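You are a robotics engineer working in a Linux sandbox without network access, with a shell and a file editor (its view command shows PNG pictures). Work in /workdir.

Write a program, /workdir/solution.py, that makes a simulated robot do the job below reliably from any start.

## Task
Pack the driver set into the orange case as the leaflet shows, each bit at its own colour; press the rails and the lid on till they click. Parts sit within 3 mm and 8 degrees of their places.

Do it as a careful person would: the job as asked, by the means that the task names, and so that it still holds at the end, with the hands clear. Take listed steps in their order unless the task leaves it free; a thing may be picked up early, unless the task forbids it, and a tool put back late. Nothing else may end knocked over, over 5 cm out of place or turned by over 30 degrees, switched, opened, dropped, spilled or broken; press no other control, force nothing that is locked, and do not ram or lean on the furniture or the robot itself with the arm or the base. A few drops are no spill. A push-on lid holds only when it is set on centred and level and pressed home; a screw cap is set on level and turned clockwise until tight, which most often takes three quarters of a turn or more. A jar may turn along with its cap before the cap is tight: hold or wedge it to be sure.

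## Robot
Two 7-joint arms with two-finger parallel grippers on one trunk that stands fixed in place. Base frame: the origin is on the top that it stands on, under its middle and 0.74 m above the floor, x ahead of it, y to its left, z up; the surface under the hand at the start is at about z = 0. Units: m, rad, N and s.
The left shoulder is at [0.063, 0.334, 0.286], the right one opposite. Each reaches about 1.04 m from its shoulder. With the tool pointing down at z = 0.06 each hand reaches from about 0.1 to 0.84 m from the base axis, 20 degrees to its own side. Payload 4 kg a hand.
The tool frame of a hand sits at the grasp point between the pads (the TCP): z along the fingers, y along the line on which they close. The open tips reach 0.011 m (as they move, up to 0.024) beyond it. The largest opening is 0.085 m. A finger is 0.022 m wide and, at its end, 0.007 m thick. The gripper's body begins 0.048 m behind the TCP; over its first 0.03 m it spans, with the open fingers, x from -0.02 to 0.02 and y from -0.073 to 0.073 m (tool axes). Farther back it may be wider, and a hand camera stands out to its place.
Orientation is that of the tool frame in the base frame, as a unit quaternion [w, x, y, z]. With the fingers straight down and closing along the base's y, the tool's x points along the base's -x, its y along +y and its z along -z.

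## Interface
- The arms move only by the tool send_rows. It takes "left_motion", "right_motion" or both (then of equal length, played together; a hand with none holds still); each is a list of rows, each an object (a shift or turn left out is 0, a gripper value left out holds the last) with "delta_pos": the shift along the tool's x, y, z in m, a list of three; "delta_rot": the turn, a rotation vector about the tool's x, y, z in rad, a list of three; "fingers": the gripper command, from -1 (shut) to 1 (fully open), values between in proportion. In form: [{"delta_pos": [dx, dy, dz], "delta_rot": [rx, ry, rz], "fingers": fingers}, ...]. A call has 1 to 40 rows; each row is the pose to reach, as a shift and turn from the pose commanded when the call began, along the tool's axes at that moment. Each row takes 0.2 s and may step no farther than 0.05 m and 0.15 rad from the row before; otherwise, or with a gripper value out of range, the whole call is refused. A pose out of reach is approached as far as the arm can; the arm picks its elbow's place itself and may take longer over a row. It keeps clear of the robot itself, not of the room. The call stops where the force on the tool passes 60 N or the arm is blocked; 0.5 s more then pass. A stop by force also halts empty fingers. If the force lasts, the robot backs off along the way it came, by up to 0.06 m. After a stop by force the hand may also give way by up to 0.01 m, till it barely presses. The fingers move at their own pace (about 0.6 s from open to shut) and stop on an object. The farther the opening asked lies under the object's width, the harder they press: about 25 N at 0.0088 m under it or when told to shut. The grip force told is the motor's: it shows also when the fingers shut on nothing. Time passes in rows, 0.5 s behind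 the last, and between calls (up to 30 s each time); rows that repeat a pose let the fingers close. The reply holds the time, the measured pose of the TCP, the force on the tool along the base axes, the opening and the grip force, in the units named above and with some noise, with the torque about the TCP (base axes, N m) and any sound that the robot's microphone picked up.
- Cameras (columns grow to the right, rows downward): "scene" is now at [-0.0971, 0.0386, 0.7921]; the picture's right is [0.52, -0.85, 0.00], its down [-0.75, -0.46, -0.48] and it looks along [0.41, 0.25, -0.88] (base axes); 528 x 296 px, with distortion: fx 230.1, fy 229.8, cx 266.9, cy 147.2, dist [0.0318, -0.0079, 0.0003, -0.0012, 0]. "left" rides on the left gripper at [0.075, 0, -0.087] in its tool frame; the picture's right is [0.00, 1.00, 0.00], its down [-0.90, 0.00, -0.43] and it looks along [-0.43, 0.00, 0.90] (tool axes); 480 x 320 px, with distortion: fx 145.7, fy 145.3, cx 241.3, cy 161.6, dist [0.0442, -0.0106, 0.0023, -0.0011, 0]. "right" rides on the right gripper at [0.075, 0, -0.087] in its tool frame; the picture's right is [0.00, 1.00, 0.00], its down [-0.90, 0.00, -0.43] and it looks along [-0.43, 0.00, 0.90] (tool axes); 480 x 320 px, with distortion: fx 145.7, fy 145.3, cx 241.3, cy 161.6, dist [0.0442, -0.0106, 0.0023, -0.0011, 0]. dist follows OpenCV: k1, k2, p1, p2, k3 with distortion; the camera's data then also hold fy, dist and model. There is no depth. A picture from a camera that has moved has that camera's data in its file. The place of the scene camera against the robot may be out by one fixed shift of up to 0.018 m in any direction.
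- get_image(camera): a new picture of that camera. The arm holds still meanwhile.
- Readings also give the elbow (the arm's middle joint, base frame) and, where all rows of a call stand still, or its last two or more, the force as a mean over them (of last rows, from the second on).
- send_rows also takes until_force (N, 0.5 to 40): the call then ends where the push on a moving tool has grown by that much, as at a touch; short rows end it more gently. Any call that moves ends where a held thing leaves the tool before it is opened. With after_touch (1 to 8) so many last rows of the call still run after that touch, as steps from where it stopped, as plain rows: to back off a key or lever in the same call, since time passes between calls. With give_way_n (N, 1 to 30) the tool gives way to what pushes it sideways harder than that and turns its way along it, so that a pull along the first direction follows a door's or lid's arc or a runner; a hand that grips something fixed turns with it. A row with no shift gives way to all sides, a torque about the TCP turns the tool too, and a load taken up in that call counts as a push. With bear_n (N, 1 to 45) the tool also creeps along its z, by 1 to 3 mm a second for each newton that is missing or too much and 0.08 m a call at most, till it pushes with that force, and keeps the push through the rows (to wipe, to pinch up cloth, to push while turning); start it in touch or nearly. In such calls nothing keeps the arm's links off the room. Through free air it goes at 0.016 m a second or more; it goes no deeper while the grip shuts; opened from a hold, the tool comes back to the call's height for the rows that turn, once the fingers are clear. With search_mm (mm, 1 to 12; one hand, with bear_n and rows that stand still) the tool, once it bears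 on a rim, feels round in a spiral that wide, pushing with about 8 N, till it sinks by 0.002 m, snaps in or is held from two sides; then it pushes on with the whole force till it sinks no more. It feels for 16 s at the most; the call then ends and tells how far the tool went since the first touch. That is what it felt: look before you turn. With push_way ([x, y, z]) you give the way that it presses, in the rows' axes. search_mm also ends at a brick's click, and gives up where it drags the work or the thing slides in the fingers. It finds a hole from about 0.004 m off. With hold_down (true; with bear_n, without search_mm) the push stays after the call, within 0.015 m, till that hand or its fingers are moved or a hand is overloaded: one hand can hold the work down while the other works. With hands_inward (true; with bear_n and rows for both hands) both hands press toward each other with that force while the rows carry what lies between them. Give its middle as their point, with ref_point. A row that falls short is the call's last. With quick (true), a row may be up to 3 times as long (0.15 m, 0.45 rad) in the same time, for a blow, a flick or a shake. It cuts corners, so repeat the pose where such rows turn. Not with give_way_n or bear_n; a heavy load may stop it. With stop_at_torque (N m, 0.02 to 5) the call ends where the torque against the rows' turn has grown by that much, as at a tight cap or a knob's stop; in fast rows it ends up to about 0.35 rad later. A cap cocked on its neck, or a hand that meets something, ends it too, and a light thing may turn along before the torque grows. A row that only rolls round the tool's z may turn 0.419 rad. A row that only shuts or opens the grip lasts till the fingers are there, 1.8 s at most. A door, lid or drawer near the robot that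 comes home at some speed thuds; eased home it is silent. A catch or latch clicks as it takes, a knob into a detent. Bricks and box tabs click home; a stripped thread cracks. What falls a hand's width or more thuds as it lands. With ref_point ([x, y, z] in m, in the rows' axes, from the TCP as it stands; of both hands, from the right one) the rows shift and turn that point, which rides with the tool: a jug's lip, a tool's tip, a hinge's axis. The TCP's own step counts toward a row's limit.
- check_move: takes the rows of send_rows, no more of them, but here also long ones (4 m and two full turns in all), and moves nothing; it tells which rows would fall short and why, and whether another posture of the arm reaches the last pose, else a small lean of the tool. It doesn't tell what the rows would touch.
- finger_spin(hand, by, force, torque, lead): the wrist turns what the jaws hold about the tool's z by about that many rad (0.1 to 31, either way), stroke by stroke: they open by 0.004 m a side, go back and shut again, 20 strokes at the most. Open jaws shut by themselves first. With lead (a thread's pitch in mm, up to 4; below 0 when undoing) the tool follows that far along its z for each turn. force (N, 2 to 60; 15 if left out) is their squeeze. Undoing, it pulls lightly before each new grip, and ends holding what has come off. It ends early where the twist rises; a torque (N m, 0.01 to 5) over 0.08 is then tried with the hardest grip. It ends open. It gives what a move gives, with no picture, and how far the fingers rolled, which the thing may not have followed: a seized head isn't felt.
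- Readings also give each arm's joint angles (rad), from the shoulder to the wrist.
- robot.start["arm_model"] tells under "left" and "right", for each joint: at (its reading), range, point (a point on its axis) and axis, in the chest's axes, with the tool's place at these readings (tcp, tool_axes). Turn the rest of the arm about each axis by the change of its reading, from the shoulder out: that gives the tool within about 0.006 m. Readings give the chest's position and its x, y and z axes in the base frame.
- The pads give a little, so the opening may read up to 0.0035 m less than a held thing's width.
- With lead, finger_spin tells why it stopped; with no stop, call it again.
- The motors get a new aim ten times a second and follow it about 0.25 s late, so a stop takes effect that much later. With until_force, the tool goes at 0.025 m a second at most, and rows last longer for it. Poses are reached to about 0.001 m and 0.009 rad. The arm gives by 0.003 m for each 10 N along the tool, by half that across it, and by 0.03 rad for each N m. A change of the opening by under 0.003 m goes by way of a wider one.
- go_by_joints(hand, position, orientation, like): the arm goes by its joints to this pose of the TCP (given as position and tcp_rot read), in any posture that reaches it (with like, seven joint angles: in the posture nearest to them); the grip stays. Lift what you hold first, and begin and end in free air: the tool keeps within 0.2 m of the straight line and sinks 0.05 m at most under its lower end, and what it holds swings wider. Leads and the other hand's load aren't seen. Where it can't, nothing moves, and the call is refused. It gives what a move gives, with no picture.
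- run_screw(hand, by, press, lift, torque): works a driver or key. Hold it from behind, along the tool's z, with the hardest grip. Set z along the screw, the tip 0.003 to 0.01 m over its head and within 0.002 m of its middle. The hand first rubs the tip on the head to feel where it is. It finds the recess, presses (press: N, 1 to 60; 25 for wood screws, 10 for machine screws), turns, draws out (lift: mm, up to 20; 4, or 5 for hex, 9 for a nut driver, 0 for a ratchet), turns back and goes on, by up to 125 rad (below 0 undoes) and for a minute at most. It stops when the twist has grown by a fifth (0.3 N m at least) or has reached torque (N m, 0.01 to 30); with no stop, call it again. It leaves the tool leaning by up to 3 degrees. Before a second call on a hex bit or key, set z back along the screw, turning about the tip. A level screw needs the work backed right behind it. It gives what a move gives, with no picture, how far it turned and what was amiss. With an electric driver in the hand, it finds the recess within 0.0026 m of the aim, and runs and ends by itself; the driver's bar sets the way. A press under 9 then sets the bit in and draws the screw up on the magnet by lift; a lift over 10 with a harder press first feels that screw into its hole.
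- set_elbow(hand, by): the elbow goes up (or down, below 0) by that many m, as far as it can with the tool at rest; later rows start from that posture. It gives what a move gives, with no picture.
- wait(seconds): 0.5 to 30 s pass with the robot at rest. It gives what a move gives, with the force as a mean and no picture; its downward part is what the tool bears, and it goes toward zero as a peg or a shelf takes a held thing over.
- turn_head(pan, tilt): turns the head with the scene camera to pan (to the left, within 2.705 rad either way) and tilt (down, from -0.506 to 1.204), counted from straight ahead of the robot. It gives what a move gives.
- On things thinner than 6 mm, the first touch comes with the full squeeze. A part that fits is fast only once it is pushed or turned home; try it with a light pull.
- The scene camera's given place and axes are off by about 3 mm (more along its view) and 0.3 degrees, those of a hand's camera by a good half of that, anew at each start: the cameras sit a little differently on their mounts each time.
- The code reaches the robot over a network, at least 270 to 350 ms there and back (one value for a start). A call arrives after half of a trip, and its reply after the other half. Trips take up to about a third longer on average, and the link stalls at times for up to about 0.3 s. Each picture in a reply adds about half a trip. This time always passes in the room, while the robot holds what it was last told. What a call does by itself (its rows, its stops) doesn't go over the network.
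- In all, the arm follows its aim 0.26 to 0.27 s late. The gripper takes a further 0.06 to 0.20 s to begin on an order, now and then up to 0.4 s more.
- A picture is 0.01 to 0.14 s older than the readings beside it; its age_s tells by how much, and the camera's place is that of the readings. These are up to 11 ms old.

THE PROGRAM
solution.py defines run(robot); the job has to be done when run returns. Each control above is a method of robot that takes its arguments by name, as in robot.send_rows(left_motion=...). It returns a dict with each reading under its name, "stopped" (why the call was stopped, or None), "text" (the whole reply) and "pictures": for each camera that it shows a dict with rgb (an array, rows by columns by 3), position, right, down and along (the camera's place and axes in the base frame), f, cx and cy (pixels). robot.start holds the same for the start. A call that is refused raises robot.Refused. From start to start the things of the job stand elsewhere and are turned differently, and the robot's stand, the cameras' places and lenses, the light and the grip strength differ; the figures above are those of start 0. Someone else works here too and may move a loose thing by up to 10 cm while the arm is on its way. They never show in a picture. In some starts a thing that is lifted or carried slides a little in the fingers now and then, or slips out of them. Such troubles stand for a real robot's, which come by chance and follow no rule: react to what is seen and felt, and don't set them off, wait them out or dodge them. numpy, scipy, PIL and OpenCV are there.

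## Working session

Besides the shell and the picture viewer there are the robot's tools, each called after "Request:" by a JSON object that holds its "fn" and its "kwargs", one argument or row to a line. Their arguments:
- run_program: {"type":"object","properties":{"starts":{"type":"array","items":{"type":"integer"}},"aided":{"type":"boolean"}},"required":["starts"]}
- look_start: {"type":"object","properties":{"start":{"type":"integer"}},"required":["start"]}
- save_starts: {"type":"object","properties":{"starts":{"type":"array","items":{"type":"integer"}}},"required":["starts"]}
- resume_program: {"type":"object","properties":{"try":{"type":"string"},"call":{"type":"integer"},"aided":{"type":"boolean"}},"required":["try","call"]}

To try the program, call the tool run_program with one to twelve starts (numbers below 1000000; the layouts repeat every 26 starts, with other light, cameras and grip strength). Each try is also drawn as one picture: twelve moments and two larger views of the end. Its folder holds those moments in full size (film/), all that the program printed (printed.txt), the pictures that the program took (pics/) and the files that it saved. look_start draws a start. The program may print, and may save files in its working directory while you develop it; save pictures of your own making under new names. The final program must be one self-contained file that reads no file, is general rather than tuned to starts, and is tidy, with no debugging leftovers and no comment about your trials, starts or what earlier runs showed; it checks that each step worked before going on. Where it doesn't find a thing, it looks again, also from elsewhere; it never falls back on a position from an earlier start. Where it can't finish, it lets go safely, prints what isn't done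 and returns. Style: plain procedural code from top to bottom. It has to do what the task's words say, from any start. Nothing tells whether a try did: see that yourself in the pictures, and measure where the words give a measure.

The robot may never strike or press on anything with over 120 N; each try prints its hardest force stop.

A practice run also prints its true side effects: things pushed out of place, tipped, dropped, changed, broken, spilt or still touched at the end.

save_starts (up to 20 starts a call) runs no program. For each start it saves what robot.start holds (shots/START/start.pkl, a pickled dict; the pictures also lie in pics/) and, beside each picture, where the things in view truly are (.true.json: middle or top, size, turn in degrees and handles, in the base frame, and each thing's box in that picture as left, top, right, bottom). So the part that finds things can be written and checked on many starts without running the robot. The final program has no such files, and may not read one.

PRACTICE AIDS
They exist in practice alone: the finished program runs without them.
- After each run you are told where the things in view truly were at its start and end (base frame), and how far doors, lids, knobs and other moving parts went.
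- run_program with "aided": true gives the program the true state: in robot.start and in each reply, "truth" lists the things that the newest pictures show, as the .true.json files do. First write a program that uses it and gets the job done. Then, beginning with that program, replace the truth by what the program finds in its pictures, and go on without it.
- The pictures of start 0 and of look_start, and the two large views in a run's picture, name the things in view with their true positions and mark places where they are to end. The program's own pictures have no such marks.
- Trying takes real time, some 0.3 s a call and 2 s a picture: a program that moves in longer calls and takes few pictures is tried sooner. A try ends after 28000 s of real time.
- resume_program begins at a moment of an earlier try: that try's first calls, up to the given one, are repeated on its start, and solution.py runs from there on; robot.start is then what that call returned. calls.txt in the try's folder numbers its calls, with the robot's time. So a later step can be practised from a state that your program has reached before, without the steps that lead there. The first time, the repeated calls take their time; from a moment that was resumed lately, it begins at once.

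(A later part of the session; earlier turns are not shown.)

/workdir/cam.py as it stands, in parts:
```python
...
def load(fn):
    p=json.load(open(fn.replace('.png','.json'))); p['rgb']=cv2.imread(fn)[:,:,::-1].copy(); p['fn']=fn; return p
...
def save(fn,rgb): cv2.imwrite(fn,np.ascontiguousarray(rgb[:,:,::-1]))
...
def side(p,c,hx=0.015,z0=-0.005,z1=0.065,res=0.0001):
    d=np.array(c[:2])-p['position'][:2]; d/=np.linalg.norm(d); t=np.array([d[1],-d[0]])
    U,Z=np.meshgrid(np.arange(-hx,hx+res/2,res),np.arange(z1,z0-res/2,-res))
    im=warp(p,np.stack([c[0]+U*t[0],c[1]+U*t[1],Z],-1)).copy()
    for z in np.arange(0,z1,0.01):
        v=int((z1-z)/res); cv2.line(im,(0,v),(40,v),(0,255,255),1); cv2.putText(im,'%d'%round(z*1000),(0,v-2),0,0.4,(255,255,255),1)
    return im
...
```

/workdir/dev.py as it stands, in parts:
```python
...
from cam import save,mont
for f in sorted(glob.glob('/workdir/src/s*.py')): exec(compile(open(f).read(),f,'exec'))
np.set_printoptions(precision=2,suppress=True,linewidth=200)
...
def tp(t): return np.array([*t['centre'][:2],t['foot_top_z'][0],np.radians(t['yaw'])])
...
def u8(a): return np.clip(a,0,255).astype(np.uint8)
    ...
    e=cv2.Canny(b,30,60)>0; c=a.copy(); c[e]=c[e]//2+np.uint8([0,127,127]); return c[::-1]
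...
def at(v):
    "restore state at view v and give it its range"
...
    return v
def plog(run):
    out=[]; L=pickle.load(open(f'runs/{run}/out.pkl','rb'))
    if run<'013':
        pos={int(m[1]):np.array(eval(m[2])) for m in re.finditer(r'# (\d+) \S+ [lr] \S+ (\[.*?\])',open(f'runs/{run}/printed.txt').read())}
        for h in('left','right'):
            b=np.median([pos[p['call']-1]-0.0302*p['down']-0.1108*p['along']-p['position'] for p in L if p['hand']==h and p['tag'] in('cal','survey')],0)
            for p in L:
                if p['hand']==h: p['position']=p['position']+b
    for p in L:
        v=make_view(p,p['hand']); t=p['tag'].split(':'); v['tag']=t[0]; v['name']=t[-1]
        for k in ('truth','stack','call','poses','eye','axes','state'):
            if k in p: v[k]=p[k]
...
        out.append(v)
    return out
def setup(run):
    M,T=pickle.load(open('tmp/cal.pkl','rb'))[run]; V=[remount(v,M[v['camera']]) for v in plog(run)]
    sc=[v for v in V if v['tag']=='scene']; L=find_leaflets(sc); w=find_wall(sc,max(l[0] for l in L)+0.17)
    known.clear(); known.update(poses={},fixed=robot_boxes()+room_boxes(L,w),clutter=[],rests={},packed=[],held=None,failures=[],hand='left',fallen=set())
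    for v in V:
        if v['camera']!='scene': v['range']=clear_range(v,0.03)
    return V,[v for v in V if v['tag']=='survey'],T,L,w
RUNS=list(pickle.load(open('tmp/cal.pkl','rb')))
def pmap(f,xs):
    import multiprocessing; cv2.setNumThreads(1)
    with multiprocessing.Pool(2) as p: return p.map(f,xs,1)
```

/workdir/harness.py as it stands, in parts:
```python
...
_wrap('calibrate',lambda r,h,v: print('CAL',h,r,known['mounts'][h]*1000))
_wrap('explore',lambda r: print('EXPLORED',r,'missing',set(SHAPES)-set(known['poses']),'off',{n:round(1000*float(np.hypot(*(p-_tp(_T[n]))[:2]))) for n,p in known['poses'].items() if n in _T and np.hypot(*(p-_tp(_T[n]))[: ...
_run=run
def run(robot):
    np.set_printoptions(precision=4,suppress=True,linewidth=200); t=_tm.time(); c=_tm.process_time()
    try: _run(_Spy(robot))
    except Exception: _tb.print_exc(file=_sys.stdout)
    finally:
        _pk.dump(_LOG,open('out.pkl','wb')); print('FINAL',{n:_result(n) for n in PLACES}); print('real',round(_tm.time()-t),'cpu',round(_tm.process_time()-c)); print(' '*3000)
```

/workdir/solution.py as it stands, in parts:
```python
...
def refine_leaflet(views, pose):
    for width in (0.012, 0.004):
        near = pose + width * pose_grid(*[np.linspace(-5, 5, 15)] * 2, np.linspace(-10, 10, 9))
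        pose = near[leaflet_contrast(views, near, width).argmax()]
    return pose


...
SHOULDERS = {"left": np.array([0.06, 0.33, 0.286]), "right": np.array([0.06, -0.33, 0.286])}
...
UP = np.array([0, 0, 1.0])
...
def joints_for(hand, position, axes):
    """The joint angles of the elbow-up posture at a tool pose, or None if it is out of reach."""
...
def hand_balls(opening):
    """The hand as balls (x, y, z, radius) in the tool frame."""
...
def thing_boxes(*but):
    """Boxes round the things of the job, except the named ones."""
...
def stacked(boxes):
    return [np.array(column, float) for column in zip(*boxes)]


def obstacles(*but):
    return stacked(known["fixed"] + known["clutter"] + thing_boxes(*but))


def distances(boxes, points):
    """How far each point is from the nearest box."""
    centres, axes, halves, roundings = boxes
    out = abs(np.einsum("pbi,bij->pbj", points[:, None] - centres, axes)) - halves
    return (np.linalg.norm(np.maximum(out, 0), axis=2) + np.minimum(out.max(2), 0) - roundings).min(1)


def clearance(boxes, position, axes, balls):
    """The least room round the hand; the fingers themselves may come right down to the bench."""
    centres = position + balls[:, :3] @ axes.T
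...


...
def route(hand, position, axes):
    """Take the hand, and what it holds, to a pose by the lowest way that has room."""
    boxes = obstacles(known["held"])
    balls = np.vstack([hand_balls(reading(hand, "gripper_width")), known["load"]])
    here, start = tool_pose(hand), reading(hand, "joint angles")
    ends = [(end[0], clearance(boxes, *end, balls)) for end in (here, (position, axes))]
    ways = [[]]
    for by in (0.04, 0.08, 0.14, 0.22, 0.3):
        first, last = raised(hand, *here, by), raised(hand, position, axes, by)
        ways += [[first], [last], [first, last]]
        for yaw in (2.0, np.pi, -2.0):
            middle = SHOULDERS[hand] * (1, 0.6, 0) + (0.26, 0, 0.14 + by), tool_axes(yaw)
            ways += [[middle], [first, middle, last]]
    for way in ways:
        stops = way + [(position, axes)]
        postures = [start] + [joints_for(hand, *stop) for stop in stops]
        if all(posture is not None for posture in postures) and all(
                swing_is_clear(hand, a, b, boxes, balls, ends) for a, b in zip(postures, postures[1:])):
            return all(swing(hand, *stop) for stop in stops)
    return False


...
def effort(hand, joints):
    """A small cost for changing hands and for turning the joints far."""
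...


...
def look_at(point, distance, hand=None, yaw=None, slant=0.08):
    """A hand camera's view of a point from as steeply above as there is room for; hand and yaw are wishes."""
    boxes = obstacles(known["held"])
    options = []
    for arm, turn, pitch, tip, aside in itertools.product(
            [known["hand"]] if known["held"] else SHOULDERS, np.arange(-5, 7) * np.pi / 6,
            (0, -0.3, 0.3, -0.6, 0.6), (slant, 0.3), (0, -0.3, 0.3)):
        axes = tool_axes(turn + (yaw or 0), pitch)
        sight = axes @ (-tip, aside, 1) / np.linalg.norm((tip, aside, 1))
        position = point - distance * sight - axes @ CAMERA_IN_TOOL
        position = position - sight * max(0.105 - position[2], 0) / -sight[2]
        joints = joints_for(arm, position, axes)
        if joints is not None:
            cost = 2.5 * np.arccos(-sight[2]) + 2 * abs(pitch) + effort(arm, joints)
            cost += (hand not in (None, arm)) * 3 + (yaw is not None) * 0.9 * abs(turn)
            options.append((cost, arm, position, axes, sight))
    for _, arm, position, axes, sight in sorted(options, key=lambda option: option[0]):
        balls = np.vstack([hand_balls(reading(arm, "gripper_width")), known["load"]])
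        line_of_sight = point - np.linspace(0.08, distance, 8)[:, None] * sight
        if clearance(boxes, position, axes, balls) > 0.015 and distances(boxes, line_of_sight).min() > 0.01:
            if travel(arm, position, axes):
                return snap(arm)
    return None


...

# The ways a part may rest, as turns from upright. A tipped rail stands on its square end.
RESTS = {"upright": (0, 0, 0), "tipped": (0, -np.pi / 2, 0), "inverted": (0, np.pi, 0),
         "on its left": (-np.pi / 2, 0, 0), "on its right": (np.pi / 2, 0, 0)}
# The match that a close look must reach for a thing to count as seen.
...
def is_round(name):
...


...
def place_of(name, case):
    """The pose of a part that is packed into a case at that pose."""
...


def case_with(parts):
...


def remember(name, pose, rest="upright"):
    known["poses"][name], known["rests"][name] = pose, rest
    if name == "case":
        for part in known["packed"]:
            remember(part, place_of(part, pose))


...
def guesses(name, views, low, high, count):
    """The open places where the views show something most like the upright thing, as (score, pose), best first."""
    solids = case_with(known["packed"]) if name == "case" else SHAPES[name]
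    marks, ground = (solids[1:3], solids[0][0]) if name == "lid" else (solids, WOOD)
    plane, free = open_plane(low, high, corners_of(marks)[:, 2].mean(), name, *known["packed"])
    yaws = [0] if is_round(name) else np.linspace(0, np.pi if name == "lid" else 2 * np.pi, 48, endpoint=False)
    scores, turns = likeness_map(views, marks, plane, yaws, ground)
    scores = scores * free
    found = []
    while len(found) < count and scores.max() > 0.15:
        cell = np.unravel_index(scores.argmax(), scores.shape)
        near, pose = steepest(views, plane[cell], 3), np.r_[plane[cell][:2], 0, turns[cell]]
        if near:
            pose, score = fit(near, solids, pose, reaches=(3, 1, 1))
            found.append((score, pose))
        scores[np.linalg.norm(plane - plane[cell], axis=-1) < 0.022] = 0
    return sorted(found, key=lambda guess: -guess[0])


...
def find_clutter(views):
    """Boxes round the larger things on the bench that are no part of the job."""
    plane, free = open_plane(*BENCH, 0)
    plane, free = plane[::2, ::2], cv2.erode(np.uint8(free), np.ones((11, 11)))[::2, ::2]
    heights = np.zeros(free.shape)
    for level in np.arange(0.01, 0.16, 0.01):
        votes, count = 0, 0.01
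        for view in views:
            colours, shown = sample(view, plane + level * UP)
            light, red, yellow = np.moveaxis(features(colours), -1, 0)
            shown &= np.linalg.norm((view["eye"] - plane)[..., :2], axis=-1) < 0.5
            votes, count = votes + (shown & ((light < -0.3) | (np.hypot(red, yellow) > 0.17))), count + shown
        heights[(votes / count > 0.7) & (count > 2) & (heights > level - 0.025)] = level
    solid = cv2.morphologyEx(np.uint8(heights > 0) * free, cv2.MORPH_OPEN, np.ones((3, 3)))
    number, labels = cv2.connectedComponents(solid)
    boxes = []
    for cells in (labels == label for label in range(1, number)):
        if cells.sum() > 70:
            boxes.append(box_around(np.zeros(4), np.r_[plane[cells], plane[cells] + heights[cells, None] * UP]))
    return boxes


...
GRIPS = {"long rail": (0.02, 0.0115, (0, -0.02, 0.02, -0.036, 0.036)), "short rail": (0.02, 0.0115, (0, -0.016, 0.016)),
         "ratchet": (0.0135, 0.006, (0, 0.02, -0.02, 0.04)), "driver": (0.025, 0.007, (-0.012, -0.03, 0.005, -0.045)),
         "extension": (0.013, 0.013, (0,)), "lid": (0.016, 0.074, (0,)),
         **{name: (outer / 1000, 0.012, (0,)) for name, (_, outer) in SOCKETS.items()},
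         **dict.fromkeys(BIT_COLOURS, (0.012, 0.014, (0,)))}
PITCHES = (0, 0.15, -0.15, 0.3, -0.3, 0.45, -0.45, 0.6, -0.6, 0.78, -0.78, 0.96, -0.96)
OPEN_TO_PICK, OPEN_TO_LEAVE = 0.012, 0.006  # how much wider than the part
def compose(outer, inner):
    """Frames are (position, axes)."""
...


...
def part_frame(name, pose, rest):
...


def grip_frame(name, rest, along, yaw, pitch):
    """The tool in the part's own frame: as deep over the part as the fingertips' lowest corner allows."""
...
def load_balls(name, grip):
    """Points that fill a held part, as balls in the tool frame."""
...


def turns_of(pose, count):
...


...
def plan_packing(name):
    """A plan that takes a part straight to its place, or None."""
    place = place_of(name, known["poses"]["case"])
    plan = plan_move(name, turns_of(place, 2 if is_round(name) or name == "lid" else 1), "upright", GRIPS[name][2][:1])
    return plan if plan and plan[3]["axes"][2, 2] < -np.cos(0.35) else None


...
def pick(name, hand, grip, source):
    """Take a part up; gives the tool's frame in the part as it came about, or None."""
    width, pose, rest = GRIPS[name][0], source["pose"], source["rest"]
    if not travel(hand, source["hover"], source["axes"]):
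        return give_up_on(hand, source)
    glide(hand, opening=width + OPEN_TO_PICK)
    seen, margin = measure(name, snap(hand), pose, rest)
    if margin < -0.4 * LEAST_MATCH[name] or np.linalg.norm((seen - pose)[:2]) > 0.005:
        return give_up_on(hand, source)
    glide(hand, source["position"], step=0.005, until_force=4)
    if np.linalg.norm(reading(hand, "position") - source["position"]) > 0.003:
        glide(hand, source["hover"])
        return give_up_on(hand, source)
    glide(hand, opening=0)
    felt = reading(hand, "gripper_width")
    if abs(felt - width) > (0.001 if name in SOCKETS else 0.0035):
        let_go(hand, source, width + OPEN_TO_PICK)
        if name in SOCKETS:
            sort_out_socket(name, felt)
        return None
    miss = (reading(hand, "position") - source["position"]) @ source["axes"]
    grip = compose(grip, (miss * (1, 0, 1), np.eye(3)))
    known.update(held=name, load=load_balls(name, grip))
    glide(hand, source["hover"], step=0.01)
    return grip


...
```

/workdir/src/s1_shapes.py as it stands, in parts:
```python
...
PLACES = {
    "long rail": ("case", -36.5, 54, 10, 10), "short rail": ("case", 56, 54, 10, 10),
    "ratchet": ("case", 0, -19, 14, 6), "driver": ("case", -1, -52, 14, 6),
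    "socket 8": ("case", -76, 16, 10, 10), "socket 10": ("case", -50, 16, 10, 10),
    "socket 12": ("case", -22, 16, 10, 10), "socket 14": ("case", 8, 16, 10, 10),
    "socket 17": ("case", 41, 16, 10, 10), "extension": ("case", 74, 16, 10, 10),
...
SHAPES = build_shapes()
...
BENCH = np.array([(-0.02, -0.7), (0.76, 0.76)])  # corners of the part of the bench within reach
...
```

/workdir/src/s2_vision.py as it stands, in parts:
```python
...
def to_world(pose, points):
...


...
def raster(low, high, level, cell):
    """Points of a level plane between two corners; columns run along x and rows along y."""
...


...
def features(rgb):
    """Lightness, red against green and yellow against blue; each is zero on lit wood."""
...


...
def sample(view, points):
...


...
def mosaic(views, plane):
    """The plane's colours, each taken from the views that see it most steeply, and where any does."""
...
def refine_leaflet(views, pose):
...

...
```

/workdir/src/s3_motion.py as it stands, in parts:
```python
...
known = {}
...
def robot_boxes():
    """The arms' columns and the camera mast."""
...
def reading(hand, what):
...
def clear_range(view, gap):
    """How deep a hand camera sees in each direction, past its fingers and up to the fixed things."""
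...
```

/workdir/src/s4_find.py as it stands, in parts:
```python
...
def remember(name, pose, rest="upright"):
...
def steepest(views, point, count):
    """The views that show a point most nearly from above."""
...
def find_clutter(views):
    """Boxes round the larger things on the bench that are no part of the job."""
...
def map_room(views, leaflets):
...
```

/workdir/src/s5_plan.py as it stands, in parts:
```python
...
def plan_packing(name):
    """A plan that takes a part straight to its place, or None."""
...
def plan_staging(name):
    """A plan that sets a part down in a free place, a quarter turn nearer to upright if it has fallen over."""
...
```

```bash
cd /workdir && wc -l src/*.py && export OMP_NUM_THREADS=1 && python - <<'E'
s=open('dev.py').read()
s=s.replace("clutter=[],lying=set(),packed=[],held=None)","clutter=[],rests={},packed=[],held=None,failures=[],hand='left',fallen=set())")
s=s.replace("('truth','stack','call','poses','eye','axes','range','lying')","('truth','stack','call','poses','eye','axes','state')")
s=s.replace("""            if k in p: v[k]=p[k]
""","""            if k in p: v[k]=p[k]
        if 'state' in p and p['hand']!='scene': v=Lazy(v)
""")
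s=s.replace("def plog(run):","""def Lazy(v): return v
def at(v):
    \"restore state at view v and give it its range\"
    import copy; known.clear(); known.update(copy.deepcopy(v['state']))
    if 'range' not in v: v['range']=clear_range(v,0 if known['held'] else reading(v['camera'],'gripper_width'))
    return v
def plog(run):""")
open('dev.py','w').write(s)
E
cat > t18.py <<'E'
from dev import *
st=pickle.load(open('shots/0/start.pkl','rb'))
def one(run):
    V,S,T,L,w=setup(run); out=run[9:]; known['readings']=st
    known['fixed']=robot_boxes(); S=[{**v,'range':clear_range(v,0.03)} for v in S]; L2=[refine_leaflet(S,l) for l in L]; map_room(S,L2); S=[{**v,'range':clear_range(v,0.03)} for v in S]
    tl=[t for v in V for k,t in v['truth'].items() if k=='leaflet']
    for l in L2:
        t=[tp(t) for t in tl if abs(t['centre'][1]-l[1])<0.1]
        if t: t=t[0]; t=np.r_[to_world(t,[0,-0.0965,0]),t[3]+np.pi/2]; out+=' %s'%(((l-t)*1000).round()[[0,1,3]])
    for n in SHAPES:
        if n in T: remember(n,tp(T[n]))
    known['clutter']=find_clutter(S); out+=str([np.r_[b[0][:2],2*b[2]].round(2).tolist() for b in known['clutter'] if b[0][1]>-0.25 or b[0][0]>0.47])
    t=time.time()
    for n in PLACES:
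        if n not in T: continue
        p=plan_packing(n); s=''
        if not p: p=plan_staging(n); s='STAGE'
        if not p: out+=' | %s NONE'%n
        elif s or p[2]['cost']>0.35 or run.endswith('26'): out+=' | %s %s%s p%.2f c%.2f %.2f'%(n,s,p[0][0],-p[2]['axes'][2,0],p[2]['cost'],p[3]['cost'])
        if p: known['hand']=p[0]
        known['packed'].append(n); remember('case',known['poses']['case'])
    return out+' %.1fs'%(time.time()-t)
print('\n'.join(pmap(one,RUNS)))
E
python t18.py
```

```text
  110 src/s1_shapes.py
  280 src/s2_vision.py
  280 src/s3_motion.py
  283 src/s4_find.py
  109 src/s5_plan.py
  187 src/s6_job.py
 1249 total
10 [8. 5. 0.] [  3.  -4. -10.][[0.71, -0.05, 0.03, 0.07, 0.04]] | driver STAGEr p-0.00 c0.13 0.00 | socket 12 STAGEr p-0.00 c0.00 0.00 | socket 14 STAGEr p-0.00 c0.00 0.00 | socket 17 STAGEr p-0.00 c0.00 0.00 | red r p-0.00 c0.66 0.75 | orange r p-0.00 c0.66 0.75 | yellow r p-0.00 c0.66 0.75 | green r p-0.00 c0.66 0.75 | blue r p-0.00 c0.66 0.75 | purple r p-0.00 c0.66 0.75 | white r p-0.00 c0.66 0.75 | pink r p-0.00 c0.66 0.87 13.3s
9 [7. 6. 3.] [ 3. -2.  0.][[0.34, -0.23, 0.05, 0.05, 0.09]] | long rail STAGEl p0.56 c1.20 1.20 | ratchet STAGEr p0.30 c0.69 0.60 | driver STAGEr p-0.00 c0.00 0.00 | socket 12 STAGEl p-0.00 c0.00 0.00 | socket 14 STAGEl p-0.00 c0.00 0.00 | socket 17 STAGEr p0.30 c1.12 0.60 | red l p-0.00 c0.66 0.75 | orange l p-0.00 c0.66 0.75 | yellow l p-0.00 c0.66 0.75 | green l p-0.00 c0.66 0.75 | blue l p-0.00 c0.66 0.75 | purple l p-0.00 c0.66 0.75 | white l p-0.00 c0.66 0.75 | pink l p-0.00 c0.66 0.87 14.1s
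26 [  3.  -4. -10.] [ 8.  6. -2.][[0.68, -0.27, 0.08, 0.09, 0.1], [0.68, -0.03, 0.09, 0.11, 0.08]] | long rail STAGEl p0.43 c0.90 0.90 | short rail l p-0.00 c0.00 0.81 | ratchet l p0.15 c0.30 1.17 | driver STAGEl p-0.00 c0.00 0.00 | socket 8 l p-0.00 c0.00 0.78 | socket 10 l p-0.00 c0.00 0.88 | socket 12 NONE | socket 14 STAGEl p-0.00 c0.00 0.00 | socket 17 STAGEl p-0.00 c0.00 0.00 | extension l p-0.00 c0.00 0.72 | red l p-0.00 c0.66 0.75 | orange l p-0.00 c0.66 0.75 | yellow l p-0.00 c0.66 0.75 | green l p-0.00 c0.66 0.75 | blue l p-0.00 c0.66 0.75 | purple l p-0.00 c0.66 0.75 | white l p-0.00 c0.66 0.75 | pink l p-0.00 c0.66 0.87 | lid l p-0.00 c0.00 0.00 12.5s
27 [  3.  -7. -10.] [7. 4. 5.][] | driver STAGEr p-0.00 c0.00 0.00 | socket 12 STAGEr p-0.00 c0.00 0.00 | socket 14 STAGEl p-0.00 c0.00 0.00 | socket 17 STAGEl p-0.00 c0.00 0.00 | red l p-0.00 c0.66 0.75 | orange l p-0.00 c0.66 0.75 | yellow l p-0.00 c0.66 0.75 | green l p-0.00 c0.66 0.75 | blue l p-0.00 c0.66 0.75 | purple l p-0.00 c0.66 0.75 | white l p-0.00 c0.66 0.75 | pink l p-0.00 c0.66 0.87 12.3s
28 [ 4. -7.  0.] [  4.   4. -10.][] | short rail STAGEr p-0.30 c0.60 0.60 | driver STAGEr p-0.00 c0.00 0.00 | socket 12 STAGEr p-0.00 c0.00 0.00 | socket 14 STAGEr p-0.00 c0.00 0.00 | socket 17 STAGEr p-0.00 c0.00 0.00 | red r p-0.00 c0.66 0.75 | orange r p-0.00 c0.66 0.75 | yellow r p-0.00 c0.66 0.75 | green r p-0.00 c0.66 0.75 | blue r p-0.00 c0.66 0.75 | purple r p-0.00 c0.66 0.75 | white r p-0.00 c0.66 0.75 | pink r p-0.00 c0.66 0.87 15.3s
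29 [ 6.  4. -3.][] | long rail STAGEl p0.30 c0.60 0.60 | ratchet STAGEr p-0.15 c0.79 0.30 | driver STAGEr p-0.00 c0.00 0.00 | socket 12 STAGEl p-0.00 c0.00 0.00 | socket 14 STAGEl p-0.00 c0.00 0.00 | socket 17 STAGEr p-0.00 c0.00 0.00 | red r p-0.00 c0.66 0.75 | orange r p-0.00 c0.66 0.75 | yellow r p-0.00 c0.66 0.75 | green r p-0.00 c0.66 0.75 | blue r p-0.00 c0.66 0.75 | purple r p-0.00 c0.66 0.75 | white r p-0.00 c0.66 0.75 | pink r p-0.00 c0.66 0.87 13.8s
30 [3. 4. 0.][] | driver STAGEl p-0.00 c0.00 0.00 | socket 12 STAGEr p-0.00 c0.00 0.00 | socket 14 STAGEl p-0.00 c0.00 0.00 | socket 17 STAGEr p-0.00 c0.00 0.00 | red l p-0.00 c0.66 0.75 | orange l p-0.00 c0.66 0.75 | yellow r p-0.00 c0.66 0.75 | green r p-0.00 c0.66 0.75 | blue r p-0.00 c0.66 0.75 | purple r p-0.00 c0.66 0.75 | white r p-0.00 c0.66 0.75 | pink r p-0.00 c0.66 0.87 11.9s
33 [7. 6. 0.] [ 3. -5.  0.][] | long rail l p0.30 c0.60 1.36 | driver STAGEr p-0.00 c0.00 0.00 | socket 12 STAGEr p-0.00 c0.00 0.00 | socket 14 STAGEr p-0.00 c0.00 0.00 | socket 17 STAGEr p-0.00 c0.00 0.00 | red l p-0.00 c0.66 0.75 | orange l p-0.00 c0.66 0.75 | yellow l p-0.00 c0.66 0.75 | green l p-0.00 c0.66 0.75 | blue l p-0.00 c0.66 0.75 | purple l p-0.00 c0.66 0.75 | white l p-0.00 c0.66 0.75 | pink l p-0.00 c0.66 0.87 14.6s
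34 [ 5.  2. 17.][[0.61, 0.4, 0.07, 0.02, 0.05]] | long rail STAGEl p0.43 c1.27 0.90 | driver STAGEr p-0.00 c0.00 0.00 | socket 12 STAGEl p-0.00 c0.00 0.00 | socket 14 STAGEl p-0.00 c0.00 0.00 | socket 17 STAGEl p-0.00 c0.00 0.00 | red l p-0.00 c0.66 0.75 | orange l p-0.00 c0.66 0.75 | yellow l p-0.00 c0.66 0.75 | green l p-0.00 c0.66 0.75 | blue l p-0.00 c0.66 0.75 | purple l p-0.00 c0.66 0.75 | white l p-0.00 c0.66 0.75 | pink l p-0.00 c0.66 0.87 13.0s
38 [ -0.  -3. -60.] [9. 1. 0.][[0.52, 0.18, 0.01, 0.12, 0.14]] | long rail STAGEr p-0.00 c0.00 0.00 | driver STAGEr p-0.00 c0.00 0.00 | socket 12 STAGEl p-0.00 c0.00 0.00 | socket 14 STAGEl p-0.00 c0.00 0.00 | socket 17 STAGEl p-0.00 c0.00 0.00 | red STAGEl p-0.00 c0.66 0.00 | orange STAGEl p-0.00 c0.66 0.00 | yellow STAGEl p-0.00 c0.66 0.00 | green STAGEl p-0.00 c0.66 0.00 | blue STAGEl p-0.00 c0.66 0.00 | purple l p-0.00 c0.66 0.75 | white l p-0.00 c0.66 0.75 | pink l p-0.00 c0.66 0.87 20.7s
40 [  3.  -5. -10.] [ 7.  7. -7.][] | short rail r p-0.00 c0.41 0.81 | driver STAGEr p-0.00 c0.00 0.00 | socket 12 STAGEl p-0.00 c0.00 0.00 | socket 14 STAGEl p-0.00 c0.00 0.00 | socket 17 STAGEl p-0.00 c0.00 0.00 | red l p-0.00 c0.66 0.75 | orange l p-0.00 c0.66 0.75 | yellow l p-0.00 c0.66 0.75 | green l p-0.00 c0.66 0.75 | blue l p-0.00 c0.66 0.75 | purple l p-0.00 c0.66 0.75 | white l p-0.00 c0.66 0.75 | pink l p-0.00 c0.66 0.87 12.1s
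42 [ 3. -5.  0.] [  6.   5. -10.][[0.71, -0.03, 0.03, 0.06, 0.03]] | short rail NONE | ratchet STAGEl p0.43 c1.26 0.90 | driver STAGEr p-0.00 c0.00 0.00 | socket 12 STAGEl p-0.00 c0.00 0.00 | socket 14 STAGEr p-0.00 c0.00 0.00 | socket 17 STAGEr p-0.00 c0.00 0.00 | red l p-0.00 c0.66 0.75 | orange l p-0.00 c0.66 0.75 | yellow l p-0.00 c0.66 0.75 | green l p-0.00 c0.66 0.75 | blue l p-0.00 c0.66 0.75 | purple l p-0.00 c0.66 0.75 | white l p-0.00 c0.66 0.75 | pink l p-0.00 c0.66 0.87 13.7s
45 [  3.  -7. -10.] [  7.   2. -10.][[0.69, -0.4, 0.07, 0.02, 0.13]] | short rail l p-0.00 c0.42 0.81 | driver STAGEl p-0.00 c0.00 0.00 | socket 12 STAGEr p-0.00 c0.00 0.00 | socket 14 STAGEr p-0.00 c0.00 0.00 | socket 17 STAGEr p-0.00 c0.00 0.00 | red r p-0.00 c0.66 0.75 | orange r p-0.00 c0.66 0.75 | yellow r p-0.00 c0.66 0.75 | green r p-0.00 c0.66 0.75 | blue r p-0.00 c0.66 0.75 | purple r p-0.00 c0.66 0.75 | white r p-0.00 c0.66 0.75 | pink r p-0.00 c0.66 0.87 12.1s
50 [  1.  -5. -20.] [ 6.  3. -5.][[0.71, -0.03, 0.04, 0.05, 0.04]] | driver STAGEr p-0.00 c0.00 0.00 | socket 12 STAGEl p-0.00 c0.00 0.00 | socket 14 STAGEl p-0.00 c0.00 0.00 | socket 17 STAGEl p-0.00 c0.00 0.00 | red l p-0.00 c0.66 0.75 | orange l p-0.00 c0.66 0.75 | yellow l p-0.00 c0.66 0.75 | green l p-0.00 c0.66 0.75 | blue l p-0.00 c0.66 0.75 | purple l p-0.00 c0.66 0.75 | white l p-0.00 c0.66 0.75 | pink l p-0.00 c0.66 0.87 12.9s
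```

```bash
cd /workdir && export OMP_NUM_THREADS=1 && cat > ed.py <<'E'
import glob
def sub(a,b,f=None):
    fs=[f] if f else [f for f in sorted(glob.glob('/workdir/src/s*.py')) if a in open(f).read()]
    assert len(fs)==1,(a,fs); s=open(fs[0]).read(); assert s.count(a)==1,(a,s.count(a)); open(fs[0],'w').write(s.replace(a,b))
def put(text,name=None):
    "replace the function (named, or first defined in text) by text"
    import re
    name=name or re.search(r'def (\w+)\(',text)[1]
    for f in sorted(glob.glob('/workdir/src/s*.py')):
        s=open(f).read(); m=re.search(r'^def %s\(.*\n(?:(?:[ \t].*)?\n)*'%name,s,re.M)
        if m:
            tail=s[m.end():]; t=text.strip('\n')
            open(f,'w').write((s[:m.start()]+(t+'\n\n\n' if t else '')+tail).rstrip('\n')+'\n'); return
    raise KeyError(name)
E
python - <<'E'
from ed import *
sub('(light < -0.3)','(light < -0.42)')
sub('cv2.MORPH_OPEN, np.ones((3, 3))','cv2.MORPH_OPEN, np.ones((4, 4))')
sub('for width in (0.012, 0.004):','for width in (0.012, 0.004, 0.004):')
put('''
def station(name, hand, grip, pose, rest, spare, beside, boxes):
    """How the hand holds a part at that pose, clear of what is beside it, and hovers above it; None if it cannot."""
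    position, axes = compose(part_frame(name, pose, rest), grip)
    joints = joints_for(hand, position, axes) if axes[2, 2] < -0.5 and abs(axes[2, 1]) < 0.01 else None
    if joints is None:
        return None
    balls = hand_balls(GRIPS[name][0] + spare)
    room, loaded, hovers = clearance(beside, position, axes, balls), np.vstack([balls, load_balls(name, grip)]), []
    for lift in (0.04, 0.06, 0.08, 0.1):
        hover = position + lift * UP
        if room < 0 or joints_for(hand, hover, axes) is None or clearance(beside, hover, axes, balls) < 0:
            break
        hovers.append((min(clearance(boxes, hover, axes, loaded), 0.024) - 0.05 * lift, lift))
    if not hovers or max(hovers)[0] < 0:
        return None
    failures = sum(hand == arm and np.linalg.norm(position - point) < 0.03 and np.trace(axes.T @ frame) > 2.8
                   for arm, point, frame in known["failures"])
    cost = 2 * np.arccos(min(-axes[2, 2], 1)) + 60 * max(0.015 - min(room, max(hovers)[0]), 0) + failures
    return {"pose": pose, "rest": rest, "position": position, "axes": axes, "joints": joints,
            "hover": position + max(hovers)[1] * UP, "cost": cost}
''')
put('''
def plan_move(name, goals, goal_rest, alongs, beside_goal):
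    """The cheapest hand and grip that take a part to one of the goals, as (hand, grip, source, target), or None."""
    pose, rest, boxes = known["poses"][name], known["rests"][name], obstacles(name)
    poses = turns_of(pose, 24 if is_round(name) and rest != "tipped" else 1)
    beside = obstacles(name, "block", "case") if pose[2] > 0 else boxes
    best, least = None, np.inf
    for pitch, along, hand, yaw in itertools.product(PITCHES, alongs, SHOULDERS, (0, np.pi)):
        off_centre = 25 * abs(along - alongs[0])
        if off_centre + 2 * abs(pitch) >= least:
            continue
        grip = grip_frame(name, rest, along, yaw, pitch)
        sources = [station(name, hand, grip, at, rest, OPEN_TO_PICK, beside, boxes) for at in poses]
        targets = [station(name, hand, grip, at, goal_rest, OPEN_TO_LEAVE, beside_goal, boxes) for at in goals if any(sources)]
        for source, target in itertools.product(filter(None, sources), filter(None, targets)):
            cost = off_centre + source["cost"] + target["cost"] + effort(hand, source["joints"])
            cost += 0.05 * abs(source["joints"] - target["joints"]).max()
            if cost < least:
                best, least = (hand, grip, source, target), cost
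    return best
''')
sub('''    place = place_of(name, known["poses"]["case"])
    plan = plan_move(name, turns_of(place, 2 if is_round(name) or name == "lid" else 1), "upright", GRIPS[name][2][:1])
''','''    goals = turns_of(place_of(name, known["poses"]["case"]), 2 if is_round(name) or name == "lid" else 1)
    plan = plan_move(name, goals, "upright", GRIPS[name][2][:1], obstacles(name, "case", *known["packed"]))
''')
sub('''    known["poses"][name], known["rests"][name] = pose, rest
''','''    known["poses"][name], known["rests"][name] = pose, rest
    known["clutter"] = [box for box in known["clutter"] if distances(stacked([box]), pose[None, :3] + 0.005 * UP) > 0]
''')
E
sed -i "s/ or run.endswith('26')//" t18.py; python t18.py; cat src/s*.py harness.py > solution.py
```

```text
multiprocessing.pool.RemoteTraceback: 
"""
Traceback (most recent call last):
  File "/workdir/t18.py", line 17, in one
    if not p: p=plan_staging(n); s='STAGE'
                ~~~~~~~~~~~~^^^
  File "/workdir/src/s5_plan.py", line 111, in plan_staging
    return plan_move(name, goals, rest, GRIPS[name][2])
TypeError: plan_move() missing 1 required positional argument: 'beside_goal'
"""

The above exception was the direct cause of the following exception:

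Traceback (most recent call last):
  File "/workdir/t18.py", line 23, in <module>
    print('\n'.join(pmap(one,RUNS)))
                    ~~~~^^^^^^^^^^
  File "/workdir/dev.py", line 49, in pmap
    with multiprocessing.Pool(2) as p: return p.map(f,xs,1)
                                              ~~~~~^^^^^^^^
TypeError: plan_move() missing 1 required positional argument: 'beside_goal'
```

```bash
cd /workdir && export OMP_NUM_THREADS=1 && python - <<'E'
from ed import *
sub('plan_move(name, goals, rest, GRIPS[name][2])','plan_move(name, goals, rest, GRIPS[name][2], obstacles(name))')
E
python t18.py; cat src/s*.py harness.py > solution.py
```

```text
10 [8. 5. 0.] [  3.  -4. -10.][] 2.1s
9 [7. 6. 3.] [ 3. -2.  0.][[0.34, -0.23, 0.04, 0.04, 0.08]] | long rail STAGEl p0.56 c1.20 1.20 | ratchet STAGEr p0.30 c0.69 0.60 | socket 17 r p0.30 c1.11 0.60 3.3s
26 [  3.  -4. -10.] [ 8.  6. -2.][[0.69, -0.26, 0.08, 0.09, 0.07], [0.68, -0.03, 0.09, 0.1, 0.07]] | long rail STAGEl p0.43 c0.90 0.90 | socket 12 NONE 2.8s
27 [  3.  -7. -10.] [7. 4. 5.][] 2.3s
28 [ 4. -7.  0.] [  4.   4. -10.][] | short rail STAGEr p-0.30 c0.60 0.60 2.9s
29 [ 6.  4. -3.][] | long rail STAGEl p0.30 c0.60 0.60 | ratchet STAGEr p-0.15 c0.79 0.30 3.1s
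30 [3. 4. 0.][] 2.5s
33 [7. 6. 0.] [ 3. -5.  0.][] | long rail l p0.30 c0.60 0.60 | driver r p-0.00 c0.52 0.00 2.2s
34 [ 5.  2. 17.][] | long rail STAGEl p0.43 c1.27 0.90 2.7s
38 [ -0.  -3. -40.] [9. 1. 0.][] 2.3s
40 [  3.  -5. -10.] [ 7.  7. -7.][] | short rail r p-0.00 c0.41 0.00 2.2s
42 [ 3. -5.  0.] [  6.   5. -10.][] | short rail NONE | ratchet STAGEl p0.43 c1.26 0.90 3.0s
45 [  3.  -7. -10.] [  7.   2. -10.][] | short rail l p-0.00 c0.42 0.00 2.5s
50 [  1.  -5. -20.] [ 6.  3. -5.][] 2.2s
```

```bash
cd /workdir && export OMP_NUM_THREADS=1 && cat > t16.py <<'E'
from dev import *
ims=[]
for run in ['012_start42','012_start26']:
    V,S,T,L,w=setup(run)
    pl=raster(*BENCH,0.02,0.0015); ims.append(u8(mosaic(S,pl)[0]).transpose(1,0,2)[::-1,::-1])
    if run.endswith('42'): print(T['short rail'],L)
for p in ([0.69,-0.26,0],[0.68,-0.05,0],[0.7,-0.02,0.05],[0.69,-0.26,0.05],T['long torch body']['centre'],T['torch head']['centre']):
    print(p,[(sample(v,np.array([[p]]))[0][0,0].round(),features(sample(v,np.array([[p]]))[0])[0,0]) for v in steepest(S,np.array(p),3)])
print({k:(t['centre'],t['size']) for k,t in T.items() if k not in SHAPES})
save('tmp/a.png',ims[0])
E
python t16.py
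```

```text
{'name': 'short bit rail', 'centre': [0.599, -0.047, 0.011], 'size': [0.064, 0.02, 0.022], 'yaw': 165.0, 'tilt': 0, 'foot_top_z': [0.0, 0.022]} [array([ 0.52, -0.55,  0.  , -0.02]), array([ 0.51,  0.21,  0.  , -0.01])]
[0.69, -0.26, 0] [(array([74., 54., 21.], dtype=float32), array([-0.36,  0.09,  0.33], dtype=float32)), (array([125., 101.,  65.], dtype=float32), array([-0.14,  0.03,  0.13], dtype=float32))]
[0.68, -0.05, 0] [(array([54., 41., 11.], dtype=float32), array([-0.44,  0.06,  0.34], dtype=float32)), (array([110.,  88.,  51.], dtype=float32), array([-0.2 ,  0.05,  0.18], dtype=float32))]
[0.7, -0.02, 0.05] [(array([45., 30.,  5.], dtype=float32), array([-0.51,  0.11,  0.37], dtype=float32)), (array([82., 72., 54.], dtype=float32), array([-0.26, -0.02, -0.02], dtype=float32))]
[0.69, -0.26, 0.05] [(array([64., 46., 11.], dtype=float32), array([-0.42,  0.1 ,  0.42], dtype=float32)), (array([94., 85., 72.], dtype=float32), array([-0.19, -0.05, -0.12], dtype=float32))]
[0.37, -0.534, 0.066] [(array([55., 53., 16.], dtype=float32), array([-0.4 , -0.08,  0.32], dtype=float32)), (array([62., 56.,  9.], dtype=float32), array([-0.4 , -0.04,  0.48], dtype=float32))]
[0.34, -0.334, 0.028] [(array([31., 26.,  5.], dtype=float32), array([-0.54, -0.  ,  0.28], dtype=float32)), (array([55., 49., 21.], dtype=float32), array([-0.4 , -0.03,  0.22], dtype=float32)), (array([83., 76., 50.], dtype=float32), array([-0.25, -0.06,  0.06], dtype=float32))]
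{'long torch body': ([0.37, -0.534, 0.066], [0.048, 0.048, 0.116]), 'burnt lamp module': ([0.29, -0.414, 0.012], [0.026, 0.026, 0.024]), 'reflector': ([0.38, -0.414, 0.014], [0.038, 0.038, 0.028]), 'torch head': ([0.34, -0.334, 0.028], [0.049, 0.049, 0.055]), 'leaflet': ([0.619, 0.235, 0.133], [0.42, 0.193, 0.265]), 'red scrap tray': ([0.445, -0.719, 0.011], [0.11, 0.085, 0.022])}
```

View /workdir/tmp/a.png

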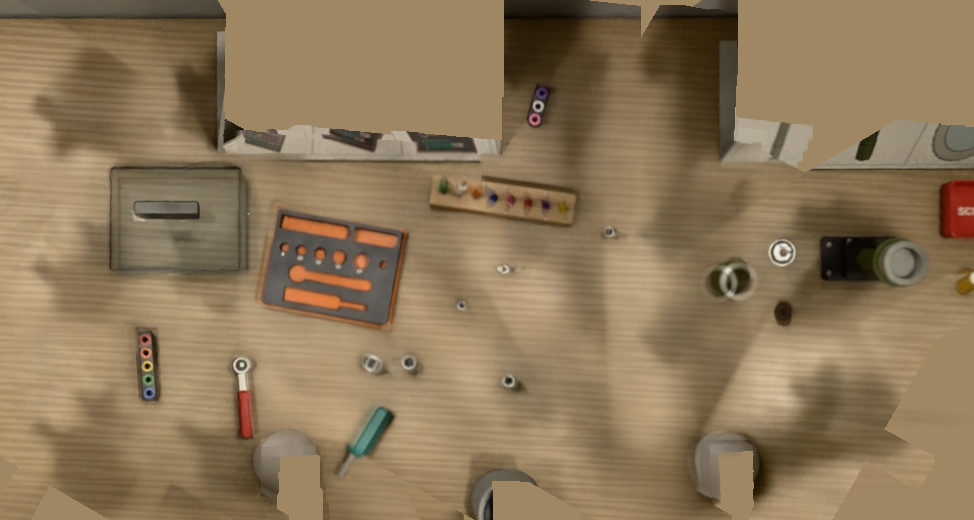

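```bash
cd /workdir && export OMP_NUM_THREADS=1 && python - <<'E'
from ed import *
sub('''            votes, count = votes + (shown & ((light < -0.42) | (np.hypot(red, yellow) > 0.17))), count + shown
''','''            shaded_wood = (light < -0.1) & (0.08 * yellow < red) & (red < 0.4 * yellow)
            odd = ((light < -0.35) | (np.hypot(red, yellow) > 0.17)) & ~shaded_wood
            votes, count = votes + (shown & odd), count + shown
''')
sub('''"on its right": (np.pi / 2, 0, 0)}''','''"on its right": (np.pi / 2, 0, 0),
         "leaning left": (-0.4, 0, 0), "leaning right": (0.4, 0, 0)}''')
sub('''# The ways a part may rest, as turns from upright. A tipped rail stands on its square end.
''','''# The ways a part may rest, as turns from upright. A tipped rail stands on its square end;
# a long part leans when the fingers have to come at it from one side.
''')
sub(' and abs(axes[2, 1]) < 0.01','')
sub('''    poses = turns_of(pose, 24 if is_round(name) and rest != "tipped" else 1)
''','''    starts = [(at, rest) for at in turns_of(pose, 24 if is_round(name) and rest != "tipped" else 1)]
    if len(alongs) > 1 and rest == "upright":
        starts += [(pose, "leaning left"), (pose, "leaning right")]
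''')
sub('[station(name, hand, grip, at, rest, OPEN_TO_PICK, beside, boxes) for at in poses]','[station(name, hand, grip, *start, OPEN_TO_PICK, beside, boxes) for start in starts]')
sub('GRIPS[name][0], source["pose"], source["rest"]','GRIPS[name][0], known["poses"][name], known["rests"][name]')
E
python t18.py; cat src/s*.py harness.py > solution.py
```

```text
10 [8. 5. 0.] [  3.  -4. -10.][] 2.3s
9 [7. 6. 3.] [ 3. -2.  0.][[0.34, -0.23, 0.04, 0.04, 0.08]] | long rail STAGEl p0.00 c0.80 0.00 | ratchet STAGEr p-0.00 c1.59 0.00 | socket 17 r p0.30 c1.11 0.60 7.4s
26 [  3.  -4. -10.] [ 8.  6. -2.][] | long rail STAGEl p-0.00 c0.80 0.00 3.7s
27 [  3.  -7. -10.] [7. 4. 5.][] 2.4s
28 [ 4. -7.  0.] [  4.   4. -10.][] | short rail STAGEr p0.00 c0.80 0.00 3.1s
29 [ 6.  4. -3.][] | long rail STAGEl p0.14 c0.85 0.30 | ratchet STAGEr p-0.00 c0.84 0.00 6.5s
30 [3. 4. 0.][] 2.6s
33 [7. 6. 0.] [ 3. -5.  0.][] | long rail l p0.30 c0.60 0.60 | driver r p-0.00 c0.52 0.00 2.4s
34 [ 5.  2. 17.][] | long rail STAGEl p0.00 c0.80 0.00 3.8s
38 [ -0.  -3. -40.] [9. 1. 0.][] 2.4s
40 [  3.  -5. -10.] [ 7.  7. -7.][] | short rail r p-0.00 c0.41 0.00 2.4s
42 [ 3. -5.  0.] [  6.   5. -10.][] | short rail STAGEl p-0.00 c0.80 0.00 | ratchet STAGEl p-0.27 c1.48 0.60 6.4s
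45 [  3.  -7. -10.] [  7.   2. -10.][] | short rail l p-0.00 c0.42 0.00 2.3s
50 [  1.  -5. -20.] [ 6.  3. -5.][] 2.2s
```

Request:
{"fn": "run_program", "kwargs": {
  "starts": [1,17],
  "aided": true
}}

```text
start 1: the program ran to its end; ended at 25 s after 8 calls; force stops 0; side effects: none; picture: runs/013_start1/film.png
truly, at the start (base frame, m): orange driver case middle [0.33, 0.184, 0.01], turned -95.0 degrees; red collar bit middle [0.454, -0.181, 0.033], turned -99.0 degrees; orange collar bit middle [0.465, -0.104, 0.033], turned -99.0 degrees; yellow collar bit middle [0.446, -0.232, 0.033], turned -99.0 degrees; green collar bit middle [0.473, -0.052, 0.033], turned -99.0 degrees; blue collar bit middle [0.461, -0.129, 0.033], turned -99.0 degrees; purple collar bit middle [0.45, -0.207, 0.033], turned -99.0 degrees; white collar bit middle [0.469, -0.078, 0.033], turned -99.0 degrees; pink collar bit middle [0.458, -0.155, 0.033], turned -99.0 degrees; eight millimetre socket middle [0.524, -0.003, 0.014], turned -162.0 degrees; ten millimetre socket middle [0.388, -0.201, 0.014], turned 67.0 degrees; twelve millimetre socket middle [0.48, 0.152, 0.014], turned -29.0 degrees; fourteen millimetre socket middle [0.214, -0.225, 0.014], turned -71.0 degrees; seventeen millimetre socket middle [0.213, -0.11, 0.014], turned 1.0 degrees; extension bar middle [0.259, -0.113, 0.027], turned -77.0 degrees; ratchet middle [0.189, 0.017, 0.012], turned 143.0 degrees
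truly, at the end (base frame, m): orange driver case middle [0.33, 0.184, 0.01], turned -95.0 degrees; red collar bit middle [0.454, -0.181, 0.033], turned -99.0 degrees; orange collar bit middle [0.465, -0.104, 0.033], turned -99.0 degrees; yellow collar bit middle [0.446, -0.232, 0.033], turned -99.0 degrees; green collar bit middle [0.473, -0.052, 0.033], turned -99.0 degrees; blue collar bit middle [0.461, -0.129, 0.033], turned -99.0 degrees; purple collar bit middle [0.45, -0.207, 0.033], turned -99.0 degrees; white collar bit middle [0.469, -0.078, 0.033], turned -99.0 degrees; pink collar bit middle [0.458, -0.155, 0.033], turned -99.0 degrees; eight millimetre socket middle [0.524, -0.003, 0.014], turned -162.0 degrees; ten millimetre socket middle [0.388, -0.201, 0.014], turned 67.0 degrees; twelve millimetre socket middle [0.48, 0.152, 0.014], turned -29.0 degrees; fourteen millimetre socket middle [0.214, -0.225, 0.014], turned -71.0 degrees; seventeen millimetre socket middle [0.213, -0.11, 0.014], turned 1.0 degrees; extension bar middle [0.259, -0.113, 0.027], turned -77.0 degrees; ratchet middle [0.189, 0.017, 0.012], turned 143.0 degrees

start 17: the program ran to its end; ended at 24 s after 8 calls; force stops 0; side effects: none; picture: runs/013_start17/film.png
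truly, at the start (base frame, m): orange driver case middle [0.348, 0.142, 0.01], turned -85.0 degrees; red collar bit middle [0.451, -0.15, 0.033], turned -87.0 degrees; orange collar bit middle [0.447, -0.073, 0.033], turned -87.0 degrees; yellow collar bit middle [0.453, -0.202, 0.033], turned -87.0 degrees; green collar bit middle [0.445, -0.021, 0.033], turned -87.0 degrees; blue collar bit middle [0.448, -0.098, 0.033], turned -87.0 degrees; purple collar bit middle [0.452, -0.176, 0.033], turned -87.0 degrees; white collar bit middle [0.446, -0.047, 0.033], turned -87.0 degrees; pink collar bit middle [0.449, -0.124, 0.033], turned -87.0 degrees; eight millimetre socket middle [0.611, -0.225, 0.014], turned 27.0 degrees; ten millimetre socket middle [0.238, 0.055, 0.014], turned 74.0 degrees; twelve millimetre socket middle [0.295, -0.301, 0.014], turned 64.0 degrees; fourteen millimetre socket middle [0.135, -0.079, 0.014], turned 108.0 degrees; seventeen millimetre socket middle [0.494, 0.052, 0.014], turned 110.0 degrees; extension bar middle [0.236, -0.12, 0.027], turned -70.0 degrees; ratchet middle [0.166, 0.177, 0.012], turned 107.0 degrees
truly, at the end (base frame, m): orange driver case middle [0.348, 0.142, 0.01], turned -85.0 degrees; red collar bit middle [0.451, -0.15, 0.033], turned -87.0 degrees; orange collar bit middle [0.447, -0.073, 0.033], turned -87.0 degrees; yellow collar bit middle [0.453, -0.202, 0.033], turned -87.0 degrees; green collar bit middle [0.445, -0.021, 0.033], turned -87.0 degrees; blue collar bit middle [0.448, -0.098, 0.033], turned -87.0 degrees; purple collar bit middle [0.452, -0.176, 0.033], turned -87.0 degrees; white collar bit middle [0.446, -0.047, 0.033], turned -87.0 degrees; pink collar bit middle [0.449,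 -0.124, 0.033], turned -87.0 degrees; eight millimetre socket middle [0.611, -0.225, 0.014], turned 27.0 degrees; ten millimetre socket middle [0.238, 0.055, 0.014], turned 74.0 degrees; twelve millimetre socket middle [0.295, -0.301, 0.014], turned 64.0 degrees; fourteen millimetre socket middle [0.135, -0.079, 0.014], turned 108.0 degrees; seventeen millimetre socket middle [0.494, 0.052, 0.014], turned 110.0 degrees; extension bar middle [0.236, -0.12, 0.027], turned -70.0 degrees; ratchet middle [0.166, 0.177, 0.012], turned 107.0 degrees
```

```bash
cd /workdir && cut -c1-220 runs/013_start1/printed.txt | grep -v "^ *$" | tail -32
```

```text
# 2 explore>glide r 3.1 [0.5019, -0.2089, 0.3798] [0.0, -0.9, -0.8] 0.0305 
# 3 explore>park l 11.8 [0.0597, 0.6803, 0.3206] [-0.6, 0.5, -0.3] 0.03 
# 4 explore>park r 20.1 [0.0598, -0.68, 0.3198] [-0.3, -0.5, 0.4] 0.0305 
# 5 explore r 21.8 [0.0599, -0.68, 0.32] [0.0, 0.0, 0.2] 0.0305 
# 6 explore pic 0
# 7 explore r 24.0 [0.0599, -0.68, 0.32] [-0.4, 0.5, 0.5] 0.0305 
# 8 explore pic 1
numpy/_core/fromnumeric.py:3860: RuntimeWarning: Mean of empty slice.
  return _methods._mean(a, axis=axis, dtype=dtype,
numpy/_core/_methods.py:144: RuntimeWarning: invalid value encountered in scalar divide
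  ret = ret.dtype.type(ret / rcount)
Traceback (most recent call last):
  File "solution.py", line 1315, in run
    try: _run(_Spy(robot))
         ~~~~^^^^^^^^^^^^^
  File "solution.py", line 1249, in run
    if explore():
       ~~~~~~~^^
  File "solution.py", line 1292, in _g
    r=f(*a,**k); after(r,*a,**k); return r
  File "solution.py", line 919, in explore
    for _, pose in guesses(name, views, *BENCH, 4)[:1]:
                   ~~~~~~~^^^^^^^^^^^^^^^^^^^^^^^^
  File "solution.py", line 756, in guesses
    scores, turns = likeness_map(views, marks, plane, yaws, ground)
                    ~~~~~~~~~~~~^^^^^^^^^^^^^^^^^^^^^^^^^^^^^^^^^^^
  File "solution.py", line 310, in likeness_map
    half = int(size / cell) + 5
           ~~~^^^^^^^^^^^^^
ValueError: cannot convert float NaN to integer
FINAL {'long rail': '', 'short rail': '', 'ratchet': '178.7 -106.9 -14.0 yaw 238 tilt 0', 'driver': '', 'socket 8': '245.4 193.6 -10.0 yaw 0 tilt 0', 'socket 10': '428.5 75.3 -10.0 yaw 0 tilt 0', 'socket 12': '40.8 136.2
real 20 cpu 2
```

```bash
cd /workdir && export OMP_NUM_THREADS=1 && python - <<'E'
from ed import *
sub('''    boxes = obstacles(known["held"])
    options = []
''','''    boxes, screens = obstacles(known["held"]), stacked(known["fixed"] + thing_boxes(known["held"]))
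    options = []
''')
sub('distances(boxes, line_of_sight)','distances(screens, line_of_sight)')
sub('''    solids = case_with(known["packed"]) if name == "case" else SHAPES[name]
    marks''','''    if not views:
        return []
    solids = case_with(known["packed"]) if name == "case" else SHAPES[name]
    marks''')
E
cat src/s*.py harness.py > solution.py
cat > sm.sh <<'E'
#!/bin/bash
# summary of runs: sm.sh 014
for d in /workdir/runs/$1*; do python - $d <<'P'
import sys,re
d=sys.argv[1]; L=open(d+'/printed.txt').read().split('\n'); out=[]; pecks=0; plans=0; notes=[]
for l in L:
    if l.startswith('EXPLORED'): out.append(re.sub(r' clutter.*','',l[9:]).replace('True missing set() ',''))
    elif l.startswith('CAL') and 'False' in l: out.append(l)
    elif l.startswith('PLAN') and 'None' not in l: plans+=1
    elif l.startswith('#'):
        if 'feel_into_pocket>lower' in l: pecks+=1
        if 'REFUSED' in l: notes.append('refused')
        for m in re.findall(r'heard: ([^|]*)',l):
            if m.strip()!='snap': notes.append(m.strip())
        if 'stopped' in l and 'touch' not in l and 'left the tool' not in l: notes.append('STOP@'+l.split()[1])
    elif l.startswith('PACK'):
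        n,r=l[5:].split(' | '); f=r.split(); bad=f[0]!='True'
        if f[1]!='clicks': bad|=max(abs(float(x)) for x in f[1:4])>2.2 or int(f[7])>4 or min(abs(int(f[5])),abs(int(f[5])-180) if n=='lid' else 99)>3
        if bad or pecks>1 or plans>1 or notes: out.append('%s%s%s%s%s'%(n,' !!'+r if bad else '',' pecks%d'%pecks if pecks>1 else '',' plans%d'%plans if plans>1 else '',' '+','.join(notes) if notes else ''))
        pecks=plans=0; notes=[]
    elif l.startswith(('M ','CAL','PLAN','FINAL','D ')) or not l.strip(): pass
    elif 'slipped' in l: notes.append('SLIP')
    elif l.startswith('  '): pass
    else: out.append(l[:200])
print(d.split('_')[-1],' | '.join(out))
P
done
E
chmod +x sm.sh
```

```text
(no output)
```

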